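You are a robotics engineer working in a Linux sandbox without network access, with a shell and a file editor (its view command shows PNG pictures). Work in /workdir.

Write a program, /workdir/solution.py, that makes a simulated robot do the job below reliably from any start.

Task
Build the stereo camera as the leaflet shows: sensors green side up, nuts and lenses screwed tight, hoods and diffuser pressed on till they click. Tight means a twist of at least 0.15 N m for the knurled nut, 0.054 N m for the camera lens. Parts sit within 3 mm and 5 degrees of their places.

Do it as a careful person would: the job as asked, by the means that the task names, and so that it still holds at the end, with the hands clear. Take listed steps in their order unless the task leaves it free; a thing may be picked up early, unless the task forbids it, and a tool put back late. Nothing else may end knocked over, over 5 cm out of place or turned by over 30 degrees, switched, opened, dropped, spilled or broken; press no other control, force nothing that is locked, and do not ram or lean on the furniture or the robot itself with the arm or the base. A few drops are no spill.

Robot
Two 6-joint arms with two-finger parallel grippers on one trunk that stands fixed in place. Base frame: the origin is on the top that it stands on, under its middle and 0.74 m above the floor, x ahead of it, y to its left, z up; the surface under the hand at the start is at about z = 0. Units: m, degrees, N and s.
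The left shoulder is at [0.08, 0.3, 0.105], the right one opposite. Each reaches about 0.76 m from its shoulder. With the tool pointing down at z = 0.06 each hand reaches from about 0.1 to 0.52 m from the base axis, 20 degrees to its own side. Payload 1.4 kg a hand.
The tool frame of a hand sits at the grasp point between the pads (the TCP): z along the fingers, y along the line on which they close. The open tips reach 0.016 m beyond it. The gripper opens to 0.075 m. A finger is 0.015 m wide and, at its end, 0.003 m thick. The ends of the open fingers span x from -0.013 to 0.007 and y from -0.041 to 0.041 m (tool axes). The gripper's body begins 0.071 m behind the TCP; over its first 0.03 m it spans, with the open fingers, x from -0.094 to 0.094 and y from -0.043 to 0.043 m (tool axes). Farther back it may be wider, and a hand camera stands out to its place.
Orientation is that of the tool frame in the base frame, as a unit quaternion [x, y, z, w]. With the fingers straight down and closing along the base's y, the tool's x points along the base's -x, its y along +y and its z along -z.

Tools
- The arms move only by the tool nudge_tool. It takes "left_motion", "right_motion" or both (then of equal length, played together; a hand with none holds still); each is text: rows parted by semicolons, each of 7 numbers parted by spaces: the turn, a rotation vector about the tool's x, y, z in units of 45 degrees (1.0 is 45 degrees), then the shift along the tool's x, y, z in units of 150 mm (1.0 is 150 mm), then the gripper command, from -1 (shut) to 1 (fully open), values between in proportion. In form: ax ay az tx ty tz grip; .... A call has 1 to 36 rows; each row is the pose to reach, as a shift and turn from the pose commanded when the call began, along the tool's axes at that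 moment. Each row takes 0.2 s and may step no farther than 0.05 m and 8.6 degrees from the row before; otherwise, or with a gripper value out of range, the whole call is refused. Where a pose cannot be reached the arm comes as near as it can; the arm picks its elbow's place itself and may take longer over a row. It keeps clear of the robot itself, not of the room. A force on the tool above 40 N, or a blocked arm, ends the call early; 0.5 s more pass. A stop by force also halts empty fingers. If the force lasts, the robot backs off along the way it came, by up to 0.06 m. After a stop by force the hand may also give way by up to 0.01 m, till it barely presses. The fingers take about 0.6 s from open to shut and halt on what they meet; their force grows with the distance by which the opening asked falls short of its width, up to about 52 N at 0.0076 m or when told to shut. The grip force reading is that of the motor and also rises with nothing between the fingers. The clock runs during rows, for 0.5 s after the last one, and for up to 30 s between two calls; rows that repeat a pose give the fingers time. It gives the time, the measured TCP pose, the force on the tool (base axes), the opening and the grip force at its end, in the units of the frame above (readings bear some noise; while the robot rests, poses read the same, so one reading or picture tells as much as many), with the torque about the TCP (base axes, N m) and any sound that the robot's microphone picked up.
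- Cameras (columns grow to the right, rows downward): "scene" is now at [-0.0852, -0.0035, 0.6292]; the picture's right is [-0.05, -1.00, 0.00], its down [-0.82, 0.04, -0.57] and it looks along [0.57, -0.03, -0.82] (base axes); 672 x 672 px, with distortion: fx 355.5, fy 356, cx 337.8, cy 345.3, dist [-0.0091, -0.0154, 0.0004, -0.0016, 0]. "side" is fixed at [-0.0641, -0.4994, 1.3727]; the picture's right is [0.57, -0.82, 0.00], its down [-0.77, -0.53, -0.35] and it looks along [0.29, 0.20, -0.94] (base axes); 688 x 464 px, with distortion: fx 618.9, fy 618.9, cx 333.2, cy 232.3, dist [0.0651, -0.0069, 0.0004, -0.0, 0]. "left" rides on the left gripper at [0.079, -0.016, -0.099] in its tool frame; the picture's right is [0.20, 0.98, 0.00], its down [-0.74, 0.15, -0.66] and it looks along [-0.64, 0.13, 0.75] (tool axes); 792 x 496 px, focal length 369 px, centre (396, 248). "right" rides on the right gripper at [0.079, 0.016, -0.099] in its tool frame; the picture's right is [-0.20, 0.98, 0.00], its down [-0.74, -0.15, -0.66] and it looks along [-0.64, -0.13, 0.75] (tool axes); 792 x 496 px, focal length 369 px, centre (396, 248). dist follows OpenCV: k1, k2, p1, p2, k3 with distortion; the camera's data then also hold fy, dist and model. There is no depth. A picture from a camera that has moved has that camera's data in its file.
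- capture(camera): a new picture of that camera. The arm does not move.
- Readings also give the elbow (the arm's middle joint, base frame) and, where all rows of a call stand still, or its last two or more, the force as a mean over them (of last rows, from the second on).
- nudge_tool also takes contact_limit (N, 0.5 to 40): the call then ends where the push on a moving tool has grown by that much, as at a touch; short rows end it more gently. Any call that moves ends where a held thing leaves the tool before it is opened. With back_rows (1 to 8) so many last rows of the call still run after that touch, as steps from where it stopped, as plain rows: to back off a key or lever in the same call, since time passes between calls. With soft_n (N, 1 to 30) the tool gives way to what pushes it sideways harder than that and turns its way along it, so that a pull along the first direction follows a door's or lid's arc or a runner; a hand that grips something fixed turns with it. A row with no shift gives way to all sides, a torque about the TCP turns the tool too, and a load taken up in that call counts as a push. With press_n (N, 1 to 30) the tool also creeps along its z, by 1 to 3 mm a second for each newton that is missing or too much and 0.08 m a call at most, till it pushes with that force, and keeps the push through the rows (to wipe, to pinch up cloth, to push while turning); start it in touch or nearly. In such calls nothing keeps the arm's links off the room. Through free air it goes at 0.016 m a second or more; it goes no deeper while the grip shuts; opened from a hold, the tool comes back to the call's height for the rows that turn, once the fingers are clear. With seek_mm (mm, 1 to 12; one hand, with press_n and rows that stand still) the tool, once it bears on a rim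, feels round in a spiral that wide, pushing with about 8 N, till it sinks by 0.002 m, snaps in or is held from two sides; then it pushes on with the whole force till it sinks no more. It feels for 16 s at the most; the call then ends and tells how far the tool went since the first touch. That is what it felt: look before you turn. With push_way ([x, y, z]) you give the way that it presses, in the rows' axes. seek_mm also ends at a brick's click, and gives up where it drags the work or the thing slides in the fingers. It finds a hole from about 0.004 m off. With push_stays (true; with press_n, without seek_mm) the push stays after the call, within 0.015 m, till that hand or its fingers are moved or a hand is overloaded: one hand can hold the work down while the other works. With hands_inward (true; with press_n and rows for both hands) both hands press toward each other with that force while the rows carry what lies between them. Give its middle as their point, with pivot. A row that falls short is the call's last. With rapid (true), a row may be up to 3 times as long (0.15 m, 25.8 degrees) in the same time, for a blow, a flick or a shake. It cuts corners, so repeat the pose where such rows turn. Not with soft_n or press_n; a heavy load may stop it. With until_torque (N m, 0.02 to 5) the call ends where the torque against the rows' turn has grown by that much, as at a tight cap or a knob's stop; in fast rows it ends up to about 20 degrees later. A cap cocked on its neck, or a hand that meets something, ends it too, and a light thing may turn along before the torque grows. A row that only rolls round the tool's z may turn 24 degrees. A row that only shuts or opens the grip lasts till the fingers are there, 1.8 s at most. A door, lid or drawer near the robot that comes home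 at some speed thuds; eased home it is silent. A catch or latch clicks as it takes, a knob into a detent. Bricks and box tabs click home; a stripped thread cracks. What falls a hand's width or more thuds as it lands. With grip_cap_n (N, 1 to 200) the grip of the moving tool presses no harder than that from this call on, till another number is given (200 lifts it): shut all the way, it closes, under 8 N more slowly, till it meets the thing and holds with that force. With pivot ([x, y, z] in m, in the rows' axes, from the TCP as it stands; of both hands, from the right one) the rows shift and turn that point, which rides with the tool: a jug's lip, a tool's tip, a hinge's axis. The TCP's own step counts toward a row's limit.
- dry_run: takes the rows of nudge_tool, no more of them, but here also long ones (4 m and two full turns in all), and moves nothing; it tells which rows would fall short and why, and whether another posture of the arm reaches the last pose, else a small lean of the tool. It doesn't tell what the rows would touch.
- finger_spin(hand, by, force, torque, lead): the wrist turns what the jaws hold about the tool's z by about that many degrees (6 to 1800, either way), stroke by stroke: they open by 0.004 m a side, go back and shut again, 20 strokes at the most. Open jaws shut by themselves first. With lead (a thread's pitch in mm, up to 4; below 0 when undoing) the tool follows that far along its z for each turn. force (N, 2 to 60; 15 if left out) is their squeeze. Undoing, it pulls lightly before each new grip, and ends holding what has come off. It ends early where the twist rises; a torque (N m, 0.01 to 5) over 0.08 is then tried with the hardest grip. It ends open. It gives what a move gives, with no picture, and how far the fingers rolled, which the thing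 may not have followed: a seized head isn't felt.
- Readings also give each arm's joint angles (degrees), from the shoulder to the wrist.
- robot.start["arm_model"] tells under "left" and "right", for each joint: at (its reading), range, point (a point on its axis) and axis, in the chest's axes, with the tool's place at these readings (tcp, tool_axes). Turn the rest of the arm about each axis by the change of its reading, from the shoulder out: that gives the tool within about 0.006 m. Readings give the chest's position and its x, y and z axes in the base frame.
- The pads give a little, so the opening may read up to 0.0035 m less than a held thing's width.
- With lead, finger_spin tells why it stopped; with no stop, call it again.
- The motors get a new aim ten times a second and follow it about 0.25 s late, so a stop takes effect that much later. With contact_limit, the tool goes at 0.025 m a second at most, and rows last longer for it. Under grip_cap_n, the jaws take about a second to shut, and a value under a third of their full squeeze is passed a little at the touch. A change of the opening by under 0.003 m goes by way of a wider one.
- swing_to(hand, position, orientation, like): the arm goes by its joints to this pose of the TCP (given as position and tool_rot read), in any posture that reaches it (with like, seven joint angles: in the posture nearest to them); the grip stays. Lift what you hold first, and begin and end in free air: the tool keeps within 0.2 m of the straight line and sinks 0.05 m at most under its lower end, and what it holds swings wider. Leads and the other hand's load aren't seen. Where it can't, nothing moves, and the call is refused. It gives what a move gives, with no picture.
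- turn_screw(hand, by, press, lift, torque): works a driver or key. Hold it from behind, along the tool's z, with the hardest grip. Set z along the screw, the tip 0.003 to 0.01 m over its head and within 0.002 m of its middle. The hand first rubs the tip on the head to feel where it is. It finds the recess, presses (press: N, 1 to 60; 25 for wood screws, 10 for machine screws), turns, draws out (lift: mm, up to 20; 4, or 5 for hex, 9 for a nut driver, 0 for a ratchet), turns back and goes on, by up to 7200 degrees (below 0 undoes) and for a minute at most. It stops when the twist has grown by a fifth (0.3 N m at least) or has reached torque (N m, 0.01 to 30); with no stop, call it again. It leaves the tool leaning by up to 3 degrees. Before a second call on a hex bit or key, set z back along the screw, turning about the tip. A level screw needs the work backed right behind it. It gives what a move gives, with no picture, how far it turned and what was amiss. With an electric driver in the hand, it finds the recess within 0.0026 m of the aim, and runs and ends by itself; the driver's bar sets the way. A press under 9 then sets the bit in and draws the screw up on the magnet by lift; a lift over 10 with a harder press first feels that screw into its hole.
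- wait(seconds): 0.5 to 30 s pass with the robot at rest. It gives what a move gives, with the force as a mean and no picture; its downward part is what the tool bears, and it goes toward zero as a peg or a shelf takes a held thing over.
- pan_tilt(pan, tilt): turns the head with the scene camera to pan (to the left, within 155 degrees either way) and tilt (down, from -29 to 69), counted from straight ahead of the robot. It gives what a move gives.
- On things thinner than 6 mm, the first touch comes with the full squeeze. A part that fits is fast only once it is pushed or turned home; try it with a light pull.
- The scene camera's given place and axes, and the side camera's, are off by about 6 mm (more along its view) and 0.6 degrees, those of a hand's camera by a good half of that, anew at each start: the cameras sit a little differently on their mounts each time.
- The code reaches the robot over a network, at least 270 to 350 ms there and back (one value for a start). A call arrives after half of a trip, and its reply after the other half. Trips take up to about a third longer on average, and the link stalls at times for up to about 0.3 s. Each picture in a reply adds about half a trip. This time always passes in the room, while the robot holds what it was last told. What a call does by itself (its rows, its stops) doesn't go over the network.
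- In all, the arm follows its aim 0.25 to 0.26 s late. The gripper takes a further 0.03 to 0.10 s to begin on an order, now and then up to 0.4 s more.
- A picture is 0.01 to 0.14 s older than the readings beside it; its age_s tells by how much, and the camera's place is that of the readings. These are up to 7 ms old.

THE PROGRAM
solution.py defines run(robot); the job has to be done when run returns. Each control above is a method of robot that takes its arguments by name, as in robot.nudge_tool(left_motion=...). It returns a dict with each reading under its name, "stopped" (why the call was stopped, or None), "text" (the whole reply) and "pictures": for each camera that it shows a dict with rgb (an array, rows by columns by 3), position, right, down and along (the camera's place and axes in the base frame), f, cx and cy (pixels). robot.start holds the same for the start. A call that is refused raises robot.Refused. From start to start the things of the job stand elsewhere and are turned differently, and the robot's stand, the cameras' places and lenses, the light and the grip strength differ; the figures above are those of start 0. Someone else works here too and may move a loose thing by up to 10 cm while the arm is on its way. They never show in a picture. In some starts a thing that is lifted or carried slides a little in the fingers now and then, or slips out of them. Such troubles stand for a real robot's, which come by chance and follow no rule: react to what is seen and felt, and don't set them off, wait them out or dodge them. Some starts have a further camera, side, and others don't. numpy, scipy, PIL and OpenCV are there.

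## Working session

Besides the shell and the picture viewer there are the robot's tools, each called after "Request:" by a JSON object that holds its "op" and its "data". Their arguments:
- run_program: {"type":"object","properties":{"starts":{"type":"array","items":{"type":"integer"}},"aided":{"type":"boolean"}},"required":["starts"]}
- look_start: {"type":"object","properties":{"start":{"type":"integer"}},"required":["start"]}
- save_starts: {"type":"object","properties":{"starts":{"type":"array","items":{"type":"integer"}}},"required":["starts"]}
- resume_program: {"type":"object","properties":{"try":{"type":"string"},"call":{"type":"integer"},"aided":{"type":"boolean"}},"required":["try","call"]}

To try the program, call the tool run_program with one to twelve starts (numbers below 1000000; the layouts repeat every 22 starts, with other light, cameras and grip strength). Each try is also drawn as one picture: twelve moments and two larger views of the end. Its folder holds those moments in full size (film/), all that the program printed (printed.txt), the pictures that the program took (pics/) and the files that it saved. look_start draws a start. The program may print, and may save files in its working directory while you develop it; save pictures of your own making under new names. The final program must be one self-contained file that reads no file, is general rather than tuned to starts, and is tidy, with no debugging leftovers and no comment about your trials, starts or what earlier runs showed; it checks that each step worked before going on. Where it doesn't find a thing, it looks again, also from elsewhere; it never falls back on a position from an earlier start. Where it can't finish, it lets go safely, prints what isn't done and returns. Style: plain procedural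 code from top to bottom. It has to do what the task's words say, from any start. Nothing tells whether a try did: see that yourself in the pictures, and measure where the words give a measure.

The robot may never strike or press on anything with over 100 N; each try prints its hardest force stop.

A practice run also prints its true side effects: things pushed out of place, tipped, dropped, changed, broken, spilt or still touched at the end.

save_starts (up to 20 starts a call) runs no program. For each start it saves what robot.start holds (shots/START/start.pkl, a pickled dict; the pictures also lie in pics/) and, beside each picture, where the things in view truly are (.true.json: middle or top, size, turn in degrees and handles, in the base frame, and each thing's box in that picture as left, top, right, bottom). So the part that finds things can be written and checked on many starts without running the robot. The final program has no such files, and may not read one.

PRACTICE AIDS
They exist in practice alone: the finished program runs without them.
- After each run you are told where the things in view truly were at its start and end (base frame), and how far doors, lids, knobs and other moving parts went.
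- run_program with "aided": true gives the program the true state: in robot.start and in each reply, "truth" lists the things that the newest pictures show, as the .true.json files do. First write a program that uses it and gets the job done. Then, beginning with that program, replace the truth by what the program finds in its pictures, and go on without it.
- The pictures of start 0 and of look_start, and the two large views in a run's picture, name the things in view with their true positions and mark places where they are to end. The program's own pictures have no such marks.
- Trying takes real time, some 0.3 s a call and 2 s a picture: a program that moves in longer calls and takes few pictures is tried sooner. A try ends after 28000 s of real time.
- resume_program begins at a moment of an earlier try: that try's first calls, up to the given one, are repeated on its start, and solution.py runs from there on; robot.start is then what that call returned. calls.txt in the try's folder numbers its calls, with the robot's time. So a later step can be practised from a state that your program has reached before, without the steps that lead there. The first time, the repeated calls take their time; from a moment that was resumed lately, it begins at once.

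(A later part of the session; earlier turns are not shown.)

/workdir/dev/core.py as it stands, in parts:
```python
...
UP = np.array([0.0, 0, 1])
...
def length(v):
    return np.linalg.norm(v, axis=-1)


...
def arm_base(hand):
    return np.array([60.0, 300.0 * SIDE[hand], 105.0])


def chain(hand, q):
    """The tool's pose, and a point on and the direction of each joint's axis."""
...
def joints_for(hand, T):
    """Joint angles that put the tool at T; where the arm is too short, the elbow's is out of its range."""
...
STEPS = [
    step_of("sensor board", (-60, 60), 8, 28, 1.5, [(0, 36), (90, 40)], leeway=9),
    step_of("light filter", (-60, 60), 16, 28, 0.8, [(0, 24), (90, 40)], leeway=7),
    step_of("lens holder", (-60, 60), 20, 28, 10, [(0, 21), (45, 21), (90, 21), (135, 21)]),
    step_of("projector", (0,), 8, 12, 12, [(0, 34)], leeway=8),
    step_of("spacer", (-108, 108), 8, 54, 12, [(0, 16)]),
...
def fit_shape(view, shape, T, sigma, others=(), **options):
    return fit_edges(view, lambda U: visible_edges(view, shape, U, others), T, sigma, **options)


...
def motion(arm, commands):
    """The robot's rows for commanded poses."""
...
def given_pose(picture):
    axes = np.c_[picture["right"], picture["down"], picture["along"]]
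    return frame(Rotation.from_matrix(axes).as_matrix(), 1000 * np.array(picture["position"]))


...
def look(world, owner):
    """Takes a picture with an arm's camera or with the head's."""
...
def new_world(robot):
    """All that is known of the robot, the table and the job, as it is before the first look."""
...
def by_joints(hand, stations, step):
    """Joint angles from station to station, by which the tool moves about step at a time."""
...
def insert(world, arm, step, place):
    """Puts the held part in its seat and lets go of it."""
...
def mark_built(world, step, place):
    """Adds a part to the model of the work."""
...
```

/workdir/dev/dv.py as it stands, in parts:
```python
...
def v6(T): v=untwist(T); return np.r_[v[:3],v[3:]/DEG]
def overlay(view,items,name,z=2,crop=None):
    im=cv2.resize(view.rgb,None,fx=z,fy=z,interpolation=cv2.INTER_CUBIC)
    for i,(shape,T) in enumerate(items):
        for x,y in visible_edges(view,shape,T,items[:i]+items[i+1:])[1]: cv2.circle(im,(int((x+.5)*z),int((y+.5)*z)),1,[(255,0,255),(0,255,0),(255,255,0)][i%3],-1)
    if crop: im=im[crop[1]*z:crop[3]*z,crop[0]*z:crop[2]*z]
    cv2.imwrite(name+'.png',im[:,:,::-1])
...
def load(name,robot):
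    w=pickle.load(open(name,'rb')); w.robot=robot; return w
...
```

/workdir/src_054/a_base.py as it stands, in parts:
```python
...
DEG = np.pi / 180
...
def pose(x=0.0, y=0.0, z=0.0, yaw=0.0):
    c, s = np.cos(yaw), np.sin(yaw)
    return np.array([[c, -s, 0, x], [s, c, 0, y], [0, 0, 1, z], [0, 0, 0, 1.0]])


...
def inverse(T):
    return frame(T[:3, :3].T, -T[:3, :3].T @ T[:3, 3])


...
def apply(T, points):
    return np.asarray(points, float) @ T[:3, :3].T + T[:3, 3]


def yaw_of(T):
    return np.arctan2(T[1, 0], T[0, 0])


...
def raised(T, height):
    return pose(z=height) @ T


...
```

View /workdir/view/c.png

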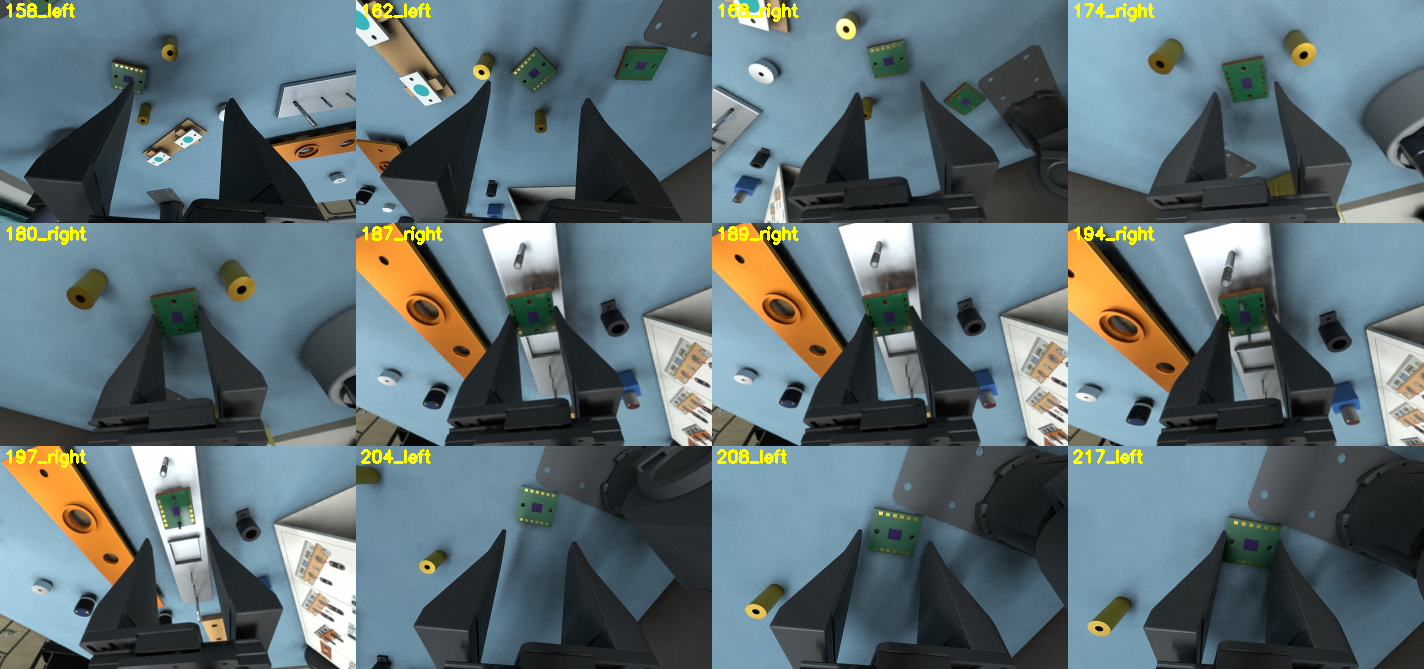

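View /workdir/view/d.png

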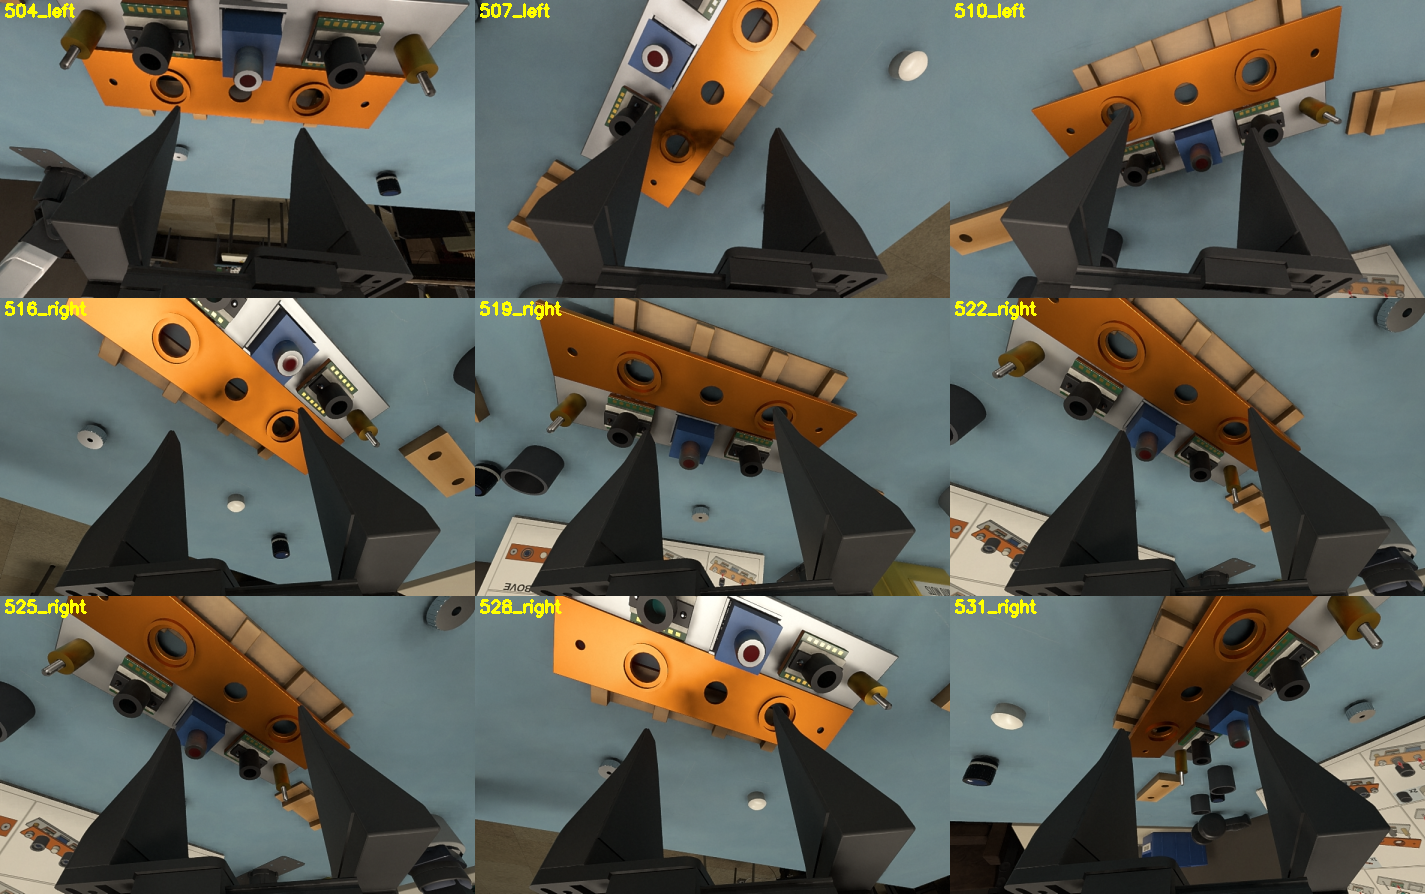

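```bash
cd /workdir && cat > dev/t_nut.py <<'E'
from dv import *
import glob,json
st=pickle.load(open('/workdir/shots/0/start.pkl','rb'))
def world():
    w=new_world(Record(start=st))
    for k in range(10): mark_built(w,*w.to_do[0])
    return w
def view_of(w,run,n):
    f=glob.glob(f'/workdir/runs/{run}/pics/{n:03d}_*.png')[0]; hand=f.split('_')[-1][:-4]; pic=json.load(open(f[:-3]+'json')); pic['rgb']=cv2.imread(f)[:,:,::-1].copy()
    arm=w.arms[hand]; arm.opening=36; arm.tone=None
    w.robot=Record(capture=lambda camera:{'pictures':{hand:pic}})
    return look(w,arm)
step=STEPS[6]
for run,T0,ns in (('057_start312',pose(380,-124,0,-40*DEG),[712,724,730,747,788,790,797,822,840,850,863,865,877,879,890,905,921,935,948,963,977,992,1004,1016]),('057_start320',pose(339,-88,0,-42*DEG),[657,659,665,673,679,710,712,719,725,750,752,764,778]),('057_start318',pose(330,-250,0,-94*DEG),[704,706,712,718,724,731,738,744,751,758,773,775,805,807,838,846,848,854,860,867,873,880,892])):
    w=world(); sh=w.work_kind.shape
    for n in ns:
        v=view_of(w,run,n)
        tip=apply(v.tool,(0,0,10)); place=108*np.sign(apply(inverse(T0),tip)[0])
        best=None
        for dx,dy,dz in [(0,0,0),(0,0,6),(0,0,-6)]:
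            for S in (T0,pose(*(tip-apply(T0,(place,0,0)))[:2])@T0):
                r=fit_shape(v,sh,pose(dx,dy,dz)@S,(8,8,6,2*DEG,2*DEG,3*DEG),search=30); r=fit_shape(v,sh,r[0],(4,4,1.5,.5*DEG,.5*DEG,1.5*DEG),[(step.kind.shape,r[0]@pose(place,0,44))])
                if best is None or r[1]>best[1]: best=r
        W=best[0]; seat=W@pose(place,0,42)
        if best[1]>.6: T0=pose(*W[:2,3],0,yaw_of(W))
        fs=[fit_shape(v,step.kind.shape,raised(seat,z),(.3,.3,3,.3*DEG,.3*DEG,1e-3),[(sh,W)]) for z in (-1,0,1,3,5)]
        print(run[-3:],n,place,f'work su {best[1]:.2f} yaw {yaw_of(W)/DEG:.0f}',' '.join(f'{(inverse(seat)@f[0])[2,3]:5.1f}/{f[1]:.2f}' for f in fs))
E
cd dev && time OMP_NUM_THREADS=1 python t_nut.py; cd ..; cat runs/057_start317/pics/217_left.json; sed -n 96,221p src/a_base.py
```

```text
312 712 -108.0 work su 0.43 yaw -36   1.8/0.31   1.9/0.27   3.3/0.23   3.2/0.23   3.3/0.24
312 724 -108.0 work su 0.46 yaw -37  -0.5/0.25   2.0/0.29   2.0/0.28   1.9/0.28   4.4/0.16
312 730 -108.0 work su 0.44 yaw -36   0.1/0.31   1.4/0.27   1.3/0.27   1.3/0.26   4.6/0.13
312 747 -108.0 work su 0.45 yaw -38  -2.3/0.60  -2.8/0.59  -1.2/0.35   4.1/0.29   4.8/0.26
312 788 108.0 work su 0.66 yaw -36   3.0/0.42   5.5/0.82   5.5/0.83   5.5/0.80   5.5/0.78
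312 790 108.0 work su 0.75 yaw -36   3.1/0.52   5.9/0.70   5.9/0.69   5.8/0.70   5.8/0.72
312 797 108.0 work su 0.75 yaw -36   3.5/0.38   5.5/0.63   5.5/0.63   5.5/0.63   5.4/0.63
312 822 108.0 work su 0.73 yaw -36   3.1/0.67   3.1/0.67   3.1/0.66   3.0/0.68   3.0/0.66
312 840 108.0 work su 0.75 yaw -36   1.6/0.66   1.7/0.65   1.6/0.66   1.6/0.67   5.9/0.28
312 850 108.0 work su 0.75 yaw -36   0.9/0.69   0.9/0.71   1.0/0.71   0.9/0.71   6.9/0.35
312 863 108.0 work su 0.81 yaw -37   2.5/0.90   2.5/0.90   2.5/0.91   2.5/0.89   2.5/0.89
312 865 108.0 work su 0.78 yaw -37   1.0/0.85   1.0/0.85   1.0/0.85   1.0/0.85   1.0/0.84
312 877 108.0 work su 0.74 yaw -37   2.0/0.86   2.0/0.85   2.0/0.86   2.0/0.85   1.9/0.87
312 879 108.0 work su 0.78 yaw -37   0.9/0.88   0.9/0.89   0.9/0.88   0.9/0.88   1.2/0.91
312 890 108.0 work su 0.76 yaw -37   2.1/0.83   2.1/0.84   2.0/0.84   2.0/0.85   2.0/0.84
312 905 108.0 work su 0.80 yaw -37   2.1/0.93   2.1/0.92   2.1/0.92   2.0/0.92   2.0/0.91
312 921 108.0 work su 0.80 yaw -37   2.4/0.86   2.4/0.87   2.4/0.87   2.3/0.87   2.3/0.88
312 935 108.0 work su 0.78 yaw -38   2.3/0.87   2.3/0.86   2.3/0.87   2.3/0.87   2.2/0.87
312 948 108.0 work su 0.81 yaw -38   2.0/0.87   2.0/0.90   1.9/0.90   1.9/0.91   1.9/0.90
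312 963 108.0 work su 0.78 yaw -38   2.3/0.86   2.3/0.86   2.3/0.87   2.3/0.87   2.2/0.86
312 977 108.0 work su 0.77 yaw -38   2.2/0.83   2.2/0.84   2.2/0.83   2.1/0.82   2.1/0.83
312 992 108.0 work su 0.90 yaw -38   2.4/0.94   2.4/0.94   2.4/0.94   2.4/0.93   2.3/0.93
312 1004 108.0 work su 0.66 yaw -38   3.2/0.86   3.2/0.86   3.1/0.86   3.1/0.86   3.1/0.87
312 1016 108.0 work su 0.69 yaw -38   2.9/0.84   2.9/0.83   2.9/0.84   2.8/0.83   2.8/0.83
320 657 -108.0 work su 0.83 yaw -45   2.8/0.81   2.9/0.80   2.9/0.80   3.0/0.79   3.1/0.78
320 659 -108.0 work su 0.74 yaw -45   0.9/0.41   2.6/0.80   2.6/0.82   2.7/0.82   2.7/0.82
320 665 -108.0 work su 0.66 yaw -44   2.9/0.63   2.9/0.66   2.9/0.66   2.9/0.67   3.0/0.64
320 673 -108.0 work su 0.70 yaw -45   1.7/0.76   1.7/0.76   1.7/0.77   1.8/0.74   1.9/0.74
320 679 -108.0 work su 0.65 yaw -44   0.4/0.87   0.4/0.85   0.4/0.85   0.3/0.78   0.4/0.73
320 710 -108.0 work su 0.75 yaw -45   1.5/0.80   1.5/0.80   1.6/0.80   1.6/0.79   1.6/0.79
320 712 -108.0 work su 0.68 yaw -44   1.9/0.74   1.9/0.73   1.9/0.74   2.0/0.71   2.0/0.70
320 719 -108.0 work su 0.68 yaw -45   0.9/0.69   0.9/0.68   1.1/0.63   1.2/0.65   1.4/0.68
320 725 -108.0 work su 0.69 yaw -45  -0.0/0.74   0.1/0.74   0.4/0.69   0.6/0.71   1.4/0.57
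320 750 -108.0 work su 0.74 yaw -45   0.8/0.83   0.8/0.84   0.9/0.83   0.9/0.83   1.0/0.84
320 752 -108.0 work su 0.64 yaw -45   1.2/0.74   1.3/0.77   1.3/0.77   1.3/0.76   1.3/0.76
320 764 -108.0 work su 0.64 yaw -44   1.0/0.73   1.0/0.71   1.0/0.71   0.9/0.66   1.0/0.63
320 778 -108.0 work su 0.59 yaw -45   0.6/0.75   0.7/0.75   0.7/0.76   0.7/0.75   0.7/0.76
318 704 -108.0 work su 0.80 yaw -94   3.1/0.84   3.1/0.84   3.1/0.84   3.1/0.84   3.1/0.84
318 706 -108.0 work su 0.79 yaw -94   3.3/0.91   3.3/0.91   3.3/0.91   3.3/0.91   3.3/0.91
318 712 -108.0 work su 0.77 yaw -94   2.8/0.84   2.8/0.85   2.8/0.84   2.8/0.83   2.8/0.84
318 718 -108.0 work su 0.77 yaw -94   2.4/0.93   2.4/0.93   2.4/0.93   2.4/0.93   2.5/0.93
318 724 -108.0 work su 0.77 yaw -94   1.9/0.93   1.9/0.93   1.9/0.93   2.0/0.94   1.9/0.93
318 731 -108.0 work su 0.76 yaw -94   1.3/0.84   1.3/0.84   1.4/0.83   1.4/0.83   1.4/0.84
318 738 -108.0 work su 0.74 yaw -94   0.9/0.85   0.9/0.85   0.9/0.84   0.9/0.84   1.2/0.57
318 744 -108.0 work su 0.76 yaw -94   0.3/0.88   0.3/0.88   0.3/0.88   0.4/0.88   6.9/0.34
318 751 -108.0 work su 0.76 yaw -94  -0.1/0.87  -0.1/0.87  -0.1/0.87  -0.1/0.87   6.8/0.30
318 758 -108.0 work su 0.75 yaw -94  -0.4/0.88  -0.4/0.89  -0.4/0.89  -0.3/0.90   6.7/0.38
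318 773 -108.0 work su 0.74 yaw -94   0.7/0.74   0.7/0.72   0.7/0.74   0.7/0.78   0.7/0.76
318 775 -108.0 work su 0.74 yaw -94  -0.8/0.91  -0.8/0.91  -0.8/0.91  -0.8/0.90   6.5/0.33
318 805 108.0 work su 0.62 yaw -94  -2.2/0.34   1.4/0.39   1.3/0.40   2.8/0.29   4.9/0.35
318 807 108.0 work su 0.62 yaw -94  -1.0/0.42  -0.8/0.39   1.4/0.40   1.6/0.41   5.1/0.30
318 838 108.0 work su 0.63 yaw -94  -0.3/0.37   1.1/0.40   1.8/0.40   2.7/0.38   5.3/0.30
318 846 108.0 work su 0.62 yaw -94  -0.5/0.38  -0.5/0.38  -0.4/0.39   0.6/0.34   2.9/0.28
318 848 108.0 work su 0.63 yaw -94   0.0/0.47   0.1/0.43   0.2/0.38   4.9/0.49   6.2/0.51
318 854 108.0 work su 0.56 yaw -95  -1.4/0.32   2.6/0.33   3.0/0.34   3.8/0.32   4.2/0.40
318 860 108.0 work su 0.60 yaw -94   0.1/0.23   0.8/0.34   0.9/0.37   5.3/0.42   6.8/0.43
318 867 108.0 work su 0.58 yaw -95   0.2/0.30   1.0/0.35   1.6/0.40   1.6/0.41   4.3/0.24
318 873 108.0 work su 0.60 yaw -94   0.5/0.32   1.2/0.33   1.3/0.37   1.5/0.43   4.1/0.25
318 880 108.0 work su 0.60 yaw -94  -2.9/0.45  -2.3/0.38   2.6/0.40   2.4/0.41   5.6/0.33
318 892 108.0 work su 0.59 yaw -94  -2.7/0.39  -0.4/0.35   2.5/0.40   3.7/0.45   4.5/0.47
{"position": [0.0744, 0.1964, 0.1387], "right": [-0.303, 0.9523, 0.0359], "down": [0.8791, 0.2647, 0.3964], "along": [0.368, 0.1517, -0.9173], "f": 369.3, "cx": 396.0, "cy": 248.0, "age_s": 0.019}SIDE = {"left": 1, "right": -1}
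DOWN = np.diag([-1.0, 1, -1, 1])
UPPER_ARM, FOREARM, WRIST_DROP = 264.0, np.array([245.0, 0, 60]), 74.0
WRIST_TO_TCP = np.array([44.0, 0, 166.3])
JOINT_RANGE = DEG * np.array([[-145, -85, -64, -176, -86, -116], [145, 115, 83, -3, 86, 116]])
TIP = 15.5  # the fingertips, beyond the TCP
ARM_ERROR = np.r_[np.full(6, 2 * DEG), np.full(4, 0.4 * DEG), 5, 5, 4, np.full(3, 0.6 * DEG)]


def arm_base(hand):
    return np.array([60.0, 300.0 * SIDE[hand], 105.0])


def chain(hand, q):
    """The tool's pose, and a point on and the direction of each joint's axis."""
    yawed = about(2, q[0])
    upper, fore, wrist = (yawed @ about(1, a) for a in np.cumsum(q[1:4]))
    rolled = wrist @ about(0, q[4])
    tool = rolled @ about(2, q[5]) @ DOWN[:3, :3]
    points = np.cumsum([arm_base(hand), 20 * yawed[:, 0], UPPER_ARM * upper[:, 2],
                        fore @ FOREARM, -WRIST_DROP * wrist[:, 2], (0, 0, 0)], axis=0)
    axes = np.array([(0, 0, 1), *[yawed[:, 1]] * 3, wrist[:, 0], rolled[:, 2]])
    return frame(tool, points[5] + tool @ WRIST_TO_TCP), points, axes


def joints_for(hand, T):
    """Joint angles that put the tool at T; where the arm is too short, the elbow's is out of its range."""
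    d = T[:3, 3] - T[:3, :3] @ WRIST_TO_TCP - arm_base(hand)
    yaw = np.arctan2(d[1], d[0])
    M = about(2, -yaw) @ T[:3, :3] @ DOWN[:3, :3]
    pitch = np.arctan2(M[0, 2], M[2, 2])
    x = np.hypot(d[0], d[1]) - 20 + WRIST_DROP * np.sin(pitch)
    z = d[2] + WRIST_DROP * np.cos(pitch)
    span = np.hypot(x, z)
    cosine = (UPPER_ARM ** 2 + span ** 2 - FOREARM @ FOREARM) / (2 * UPPER_ARM * span)
    upper = np.arctan2(x, z) - np.arccos(min(cosine, 1))
    fore = np.arctan2(FOREARM[2], FOREARM[0]) - np.arctan2(z - UPPER_ARM * np.cos(upper),
                                                           x - UPPER_ARM * np.sin(upper))
    return np.array([yaw, upper, fore - upper, pitch - fore,
                     -np.arcsin(np.clip(M[1, 2], -1, 1)), np.arctan2(M[1, 0], M[1, 1])])


def slack(q):
    """How far the nearest joint is from the end of its range."""
    return np.minimum(q - JOINT_RANGE[0], JOINT_RANGE[1] - q).min()


def gravity_load(hand, q):
    """Torque of the arm's weight (N m) on the four joints that bear it."""
    T, points, axes = chain(hand, q)
    middles = np.array([*(points[1:4] + points[2:5]) / 2, points[4],
                        points[4] + T[:3, :3] @ (10, 0, 70)])
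    weights = np.triu(np.tile([1.3, 1.0, 0.45, 0.35, 0.7], (4, 1))) * 0.00981
    levers = weights @ middles - weights.sum(1)[:, None] * points[1:5]
    return axes[1:5, 1] * levers[:, 0] - axes[1:5, 0] * levers[:, 1]


def true_chain(arm, q, load):
    """chain() with the arm's errors: joint offsets, sag under load and its base's place."""
    T, points, axes = chain(arm.hand, q + arm.error[:6] + np.r_[0, arm.error[6:10] * load, 0])
    home = pose(*arm_base(arm.hand))
    base = home @ twist(arm.error[10:]) @ inverse(home)
    return base @ T, apply(base, points), axes @ base[:3, :3].T


def error_at(arm, reading):
    """Where the tool truly is, counted from where it is read."""
    q = joints_for(arm.hand, reading)
    return inverse(chain(arm.hand, q)[0]) @ true_chain(arm, q, gravity_load(arm.hand, q))[0]


def true_pose(arm, reading):
    return reading @ error_at(arm, reading)


def reading_for(arm, T):
    """What the tool reads when it truly is at T."""
    reading = T
    for _ in range(3):
        reading = T @ inverse(error_at(arm, reading))
    return reading


def joints_at(arm, T):
    """What the joints read when the tool truly is at T."""
    return joints_for(arm.hand, reading_for(arm, T))


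def tool_down(x, y, z, yaw, pitch=0.0):
    """Fingers down, leaning forward by pitch; at yaw 0 the hand's camera looks along +x."""
    return pose(x, y, z, yaw) @ twist((0, 0, 0, 0, -pitch, 0)) @ DOWN


def beads(a, b, count, radius):
    return np.c_[np.linspace(a, b, count), np.full(count, radius)]


def arm_balls(hand, q):
    """Balls (x, y, z, radius) round an arm's links, from its shoulder to its hand's motor."""
    T, points, axes = chain(hand, q)
    forearm = about(2, q[0]) @ about(1, q[1] + q[2])
    return np.vstack([beads(points[1], points[2], 7, 42), beads(points[2] + 60 * forearm[:, 2], points[3], 7, 44),
                      beads(points[4] + 45 * axes[4], points[4], 2, 38), (*apply(T, (-44, 0, -120)), 35)])


def hand_balls(hand, opening):
    """Balls round a hand, in the tool's frame, that the robot keeps clear of itself."""
    finger = (-72, 8, -71, 31), (2, 21, -67, 15), (5, 11, -25, 11), (-32, 6, -25, 17), (-2, -1, 7, 15)
    return np.array([(86, -18 * SIDE[hand], -117, 19), (84, -22 * SIDE[hand], -97, 9)]
                    + [(x, side * (opening / 2 + y), z, r) for side in (-1, 1) for x, y, z, r in finger])


def robot_balls(hand, q, on_hand):
    """The balls of an arm that the robot keeps clear of itself, with those given on its hand at their end."""
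    T, points, axes = chain(hand, q)
    return np.vstack([arm_balls(hand, q), (*points[4] + 61 * axes[4], 38), (*points[4], 45),
                      np.c_[apply(T, on_hand[:, :3]), on_hand[:, 3]]])


POSTS = np.vstack([beads((60, y, 20), (60, y, 71), 3, 44.5) for y in (-300, 300)])
KEEP_OUT = np.vstack([POSTS, (0, 0, 26, 48), beads((2, 0, 74), (-176, 0, 540), 24, 23),
                      *[beads((60, y - 72, 35), (60, y + 72, 35), 8, 37.5) for y in (-300, 300)]])
TRUNK = np.vstack([POSTS + (0, 0, 0, 3), (0, 0, 10, 56), (0, 0, 45, 45), beads((-10, 0, 75), (-150, 0, 540), 20, 27)])
OPEN_HAND = np.array([(86, 0, -106, 30), (35, 0, -115, 22)]
                     + [(x, side * y, z, r) for side in (-1, 1) for x, y, z, r in
                        ((-70, 38, -70, 38), (-20, 38, -65, 38), (-12, 43, -25, 27), (0, 38, 2, 16))])
real	0m59.548s
user	0m59.248s
sys	0m0.150s
```

```bash
cd /workdir && cat > dev/t_nut2.py <<'E'
exec(open('t_nut.py').read().split("for run,T0")[0])
ims=[]
for run,T0,n,place in (('057_start318',pose(330,-250,0,-94*DEG),805,108),('057_start318',pose(330,-250,0,-94*DEG),860,108),('057_start320',pose(339,-88,0,-44*DEG),679,-108),('057_start312',pose(380,-124,0,-36*DEG),730,-108)):
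    w=world(); sh=w.work_kind.shape; v=view_of(w,run,n); tip=apply(v.tool,(0,0,10)); rs=[]
    for dx,dy,dz in [(0,0,0),(0,0,6),(0,0,-6),(5,0,0),(-5,0,0)]:
        S=pose(*(tip-apply(T0,(place,0,0)))[:2])@T0
        r=fit_shape(v,sh,pose(dx,dy,dz)@S,(8,8,6,2*DEG,2*DEG,3*DEG),search=30); r=fit_shape(v,sh,r[0],(4,4,1.5,.5*DEG,.5*DEG,1.5*DEG),[(step.kind.shape,r[0]@pose(place,0,44))]); rs.append(r)
    W=max(rs,key=lambda r:r[1])[0]; seat=W@pose(place,0,42); print(n,[(round(r[1],2),v6(inverse(W)@r[0]).round(1)) for r in rs])
    f=max((fit_shape(v,step.kind.shape,raised(seat,z),(.3,.3,3,.3*DEG,.3*DEG,1e-3),[(sh,W)]) for z in (0,3,5)),key=lambda f:f[1])
    g=max((fit_shape(v,step.kind.shape,raised(seat,z),(1.5,1.5,1.5,DEG,DEG,1e-3),[(sh,W)],search=6) for z in (0,3,5)),key=lambda f:f[1])
    print('  tight',v6(inverse(seat)@f[0]),f[1],'wide',v6(inverse(seat)@g[0]),g[1])
    overlay(v,[(sh,W),(step.kind.shape,f[0])],'../view/tmp',2,(216,60,576,300)); ims.append(cv2.imread('../view/tmp.png'))
cv2.imwrite('../view/a.png',np.vstack([np.hstack(ims[:2]),np.hstack(ims[2:])]))
E
cd dev && OMP_NUM_THREADS=1 python t_nut2.py; cd ..
cat > solution.py <<'E'
import sys
sys.path.insert(0,'/workdir/dev')
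from dv import *
import json
def run(robot):
    w=new_world(robot); arm=w.arms['left']
    pic=json.load(open('/workdir/runs/057_start317/pics/217_left.json'))
    grip=given_pose(pic)@inverse(arm.given_mount); print(grip, joints_for('left',grip)/DEG)
    top=raised(grip@pose(z=-40),60); arm.grip=0.0
    way=[chain('left',q)[0] for q in by_joints('left',[joints_for('left',arm.command),joints_for('left',top)],150)]
    out=(grip[:3,3]-arm_base('left'))*(1,1,0); out/=length(out)
    for name,d in (('up',UP),('back',-grip[:3,2]),('out',(UP+.5*out)/1.118)):
        start=raised(grip,10); poses=way+[grip@pose(z=-40),grip,start]+[pose(*d*k)@start for k in range(5,70,5)]
        print(name,len(way)+3,robot.dry_run(**motion(arm,poses))['text'][:400])
E
```

```text
805 [(np.float64(0.6), array([ 3.1, -2.9,  3.1, -2.1, -0.4, -0.2])), (np.float64(0.58), array([ 0.9, -2.8,  2.9, -2.1,  0.5,  0.1])), (np.float64(0.61), array([-0. ,  0.1,  0.1,  0.2, -0.3, -0.1])), (np.float64(0.61), array([0., 0., 0., 0., 0., 0.])), (np.float64(0.56), array([ 5.9, -2.3,  9.5,  1. , -0.3, -0.1]))]
  tight [ 0.17  0.14  4.94 -0.01  0.    0.  ] 0.37037037037037035 wide [ 3.09 -0.03 -4.14 -0.37 -0.38  0.  ] 0.4805194805194805
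860 [(np.float64(0.47), array([-0.8,  0.4,  6.3, -4.4,  0.7, -0.3])), (np.float64(0.51), array([ 3. ,  3.2,  7.3, -0.1,  0.4, -0.2])), (np.float64(0.6), array([ 0.2, -0.1, -0.3,  0. , -0.2,  0.1])), (np.float64(0.59), array([13.2, -0.5, -1.3,  0.1, -0.8,  0.4])), (np.float64(0.61), array([0., 0., 0., 0., 0., 0.]))]
  tight [ 0.22  0.59  6.88 -0.01  0.25  0.  ] 0.4482758620689655 wide [-3.2  -2.7  -0.49  0.85 -1.01 -0.  ] 0.5411764705882353
679 [(np.float64(0.63), array([-0.9,  1.6, -4.3, -0.2,  1.1,  0.5])), (np.float64(0.67), array([0., 0., 0., 0., 0., 0.])), (np.float64(0.49), array([-1.3,  3.7, -5.6,  2.1,  1.7,  0.3])), (np.float64(0.62), array([-0.9,  1.6, -4.3, -0.2,  1. ,  0.5])), (np.float64(0.45), array([-0.7,  0.5, -1.7,  2.6,  0.6, -1.1]))]
  tight [-0.05  0.44  1.05 -0.41  0.04  0.  ] 0.7912087912087912 wide [-0.29  0.59  0.38 -2.02  0.51  0.01] 0.8586956521739131
730 [(np.float64(0.45), array([-7.8,  2.3,  0.3,  3.8,  0.4, -0.1])), (np.float64(0.54), array([-3.2,  0.5, -0.6,  0.9,  0.5, -0. ])), (np.float64(0.45), array([-0.1,  2.5, -5.9,  2.8, -2.8, -0.6])), (np.float64(0.77), array([0., 0., 0., 0., 0., 0.])), (np.float64(0.38), array([-3.8,  0.5, -1.2,  1.3, -2.6,  1. ]))]
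  tight [-0.27 -0.29  0.47  0.24 -0.49  0.  ] 0.8469387755102041 wide [ 0.17 -0.15  0.75  0.82 -1.77 -0.  ] 0.8775510204081632
```

Request:
{"op": "resume_program", "data": {"try": "057_start317", "call": 1}}

```text
start 317: the program crashed; ended at 1 s after 0 calls; force stops 0; side effects: none; picture: runs/058_start317/film.png
truly, at the start (base frame, m): camera back plate middle [0.453, -0.009, 0.027], turned -5.0 degrees; sensor board middle [0.117, 0.213, 0.004], turned 100.0 degrees; light filter middle [0.125, -0.053, 0.016], turned 29.0 degrees; lens holder middle [0.44, 0.069, 0.012], turned 8.0 degrees; brass spacer middle [0.147, 0.051, 0.015], turned 163.0 degrees; sensor board middle [0.068, 0.139, 0.004], turned 139.0 degrees; light filter middle [0.19, -0.017, 0.016], turned 29.0 degrees; lens holder middle [0.347, -0.246, 0.012], turned 4.0 degrees; brass spacer middle [0.213, 0.125, 0.015], turned -158.0 degrees; blue projector middle [0.554, 0.119, 0.023], turned 5.0 degrees; orange front plate middle [0.43, -0.105, 0.019], turned 0.0 degrees; knurled nut middle [0.256, 0.012, 0.008], turned -96.0 degrees; camera lens middle [0.512, -0.206, 0.017], turned -180.0 degrees; lens hood middle [0.726, -0.182, 0.018], turned -43.0 degrees; knurled nut middle [0.458, -0.253, 0.008], turned 147.0 degrees; camera lens middle [0.605, -0.094, 0.017], turned -50.0 degrees
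truly, at the end (base frame, m): camera back plate middle [0.453, -0.009, 0.027], turned -5.0 degrees; sensor board middle [0.117, 0.213, 0.004], turned 100.0 degrees; light filter middle [0.125, -0.053, 0.016], turned 29.0 degrees; lens holder middle [0.44, 0.069, 0.012], turned 8.0 degrees; brass spacer middle [0.147, 0.051, 0.015], turned 163.0 degrees; sensor board middle [0.068, 0.139, 0.004], turned 139.0 degrees; light filter middle [0.19, -0.017, 0.016], turned 29.0 degrees; lens holder middle [0.347, -0.246, 0.012], turned 4.0 degrees; brass spacer middle [0.213, 0.125, 0.015], turned -158.0 degrees; blue projector middle [0.554, 0.119, 0.023], turned 5.0 degrees; orange front plate middle [0.43, -0.105, 0.019], turned 0.0 degrees; knurled nut middle [0.256, 0.012, 0.008], turned -96.0 degrees; camera lens middle [0.512, -0.206, 0.017], turned -180.0 degrees; lens hood middle [0.726, -0.182, 0.018], turned -43.0 degrees; knurled nut middle [0.458, -0.253, 0.008], turned 147.0 degrees; camera lens middle [0.605, -0.094, 0.017], turned -50.0 degrees
Traceback (most recent call last):
  File "solution.py", line 6, in run
    w=new_world(robot); arm=w.arms['left']
  File "/workdir/dev/core.py", line 786, in new_world
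    arm.mount = arm.given_mount = inverse(arm.reading) @ given_pose(start["pictures"][hand])
                                                                    ~~~~~~~~~~~~~~~~~^^^^^^
KeyError: 'left'
```

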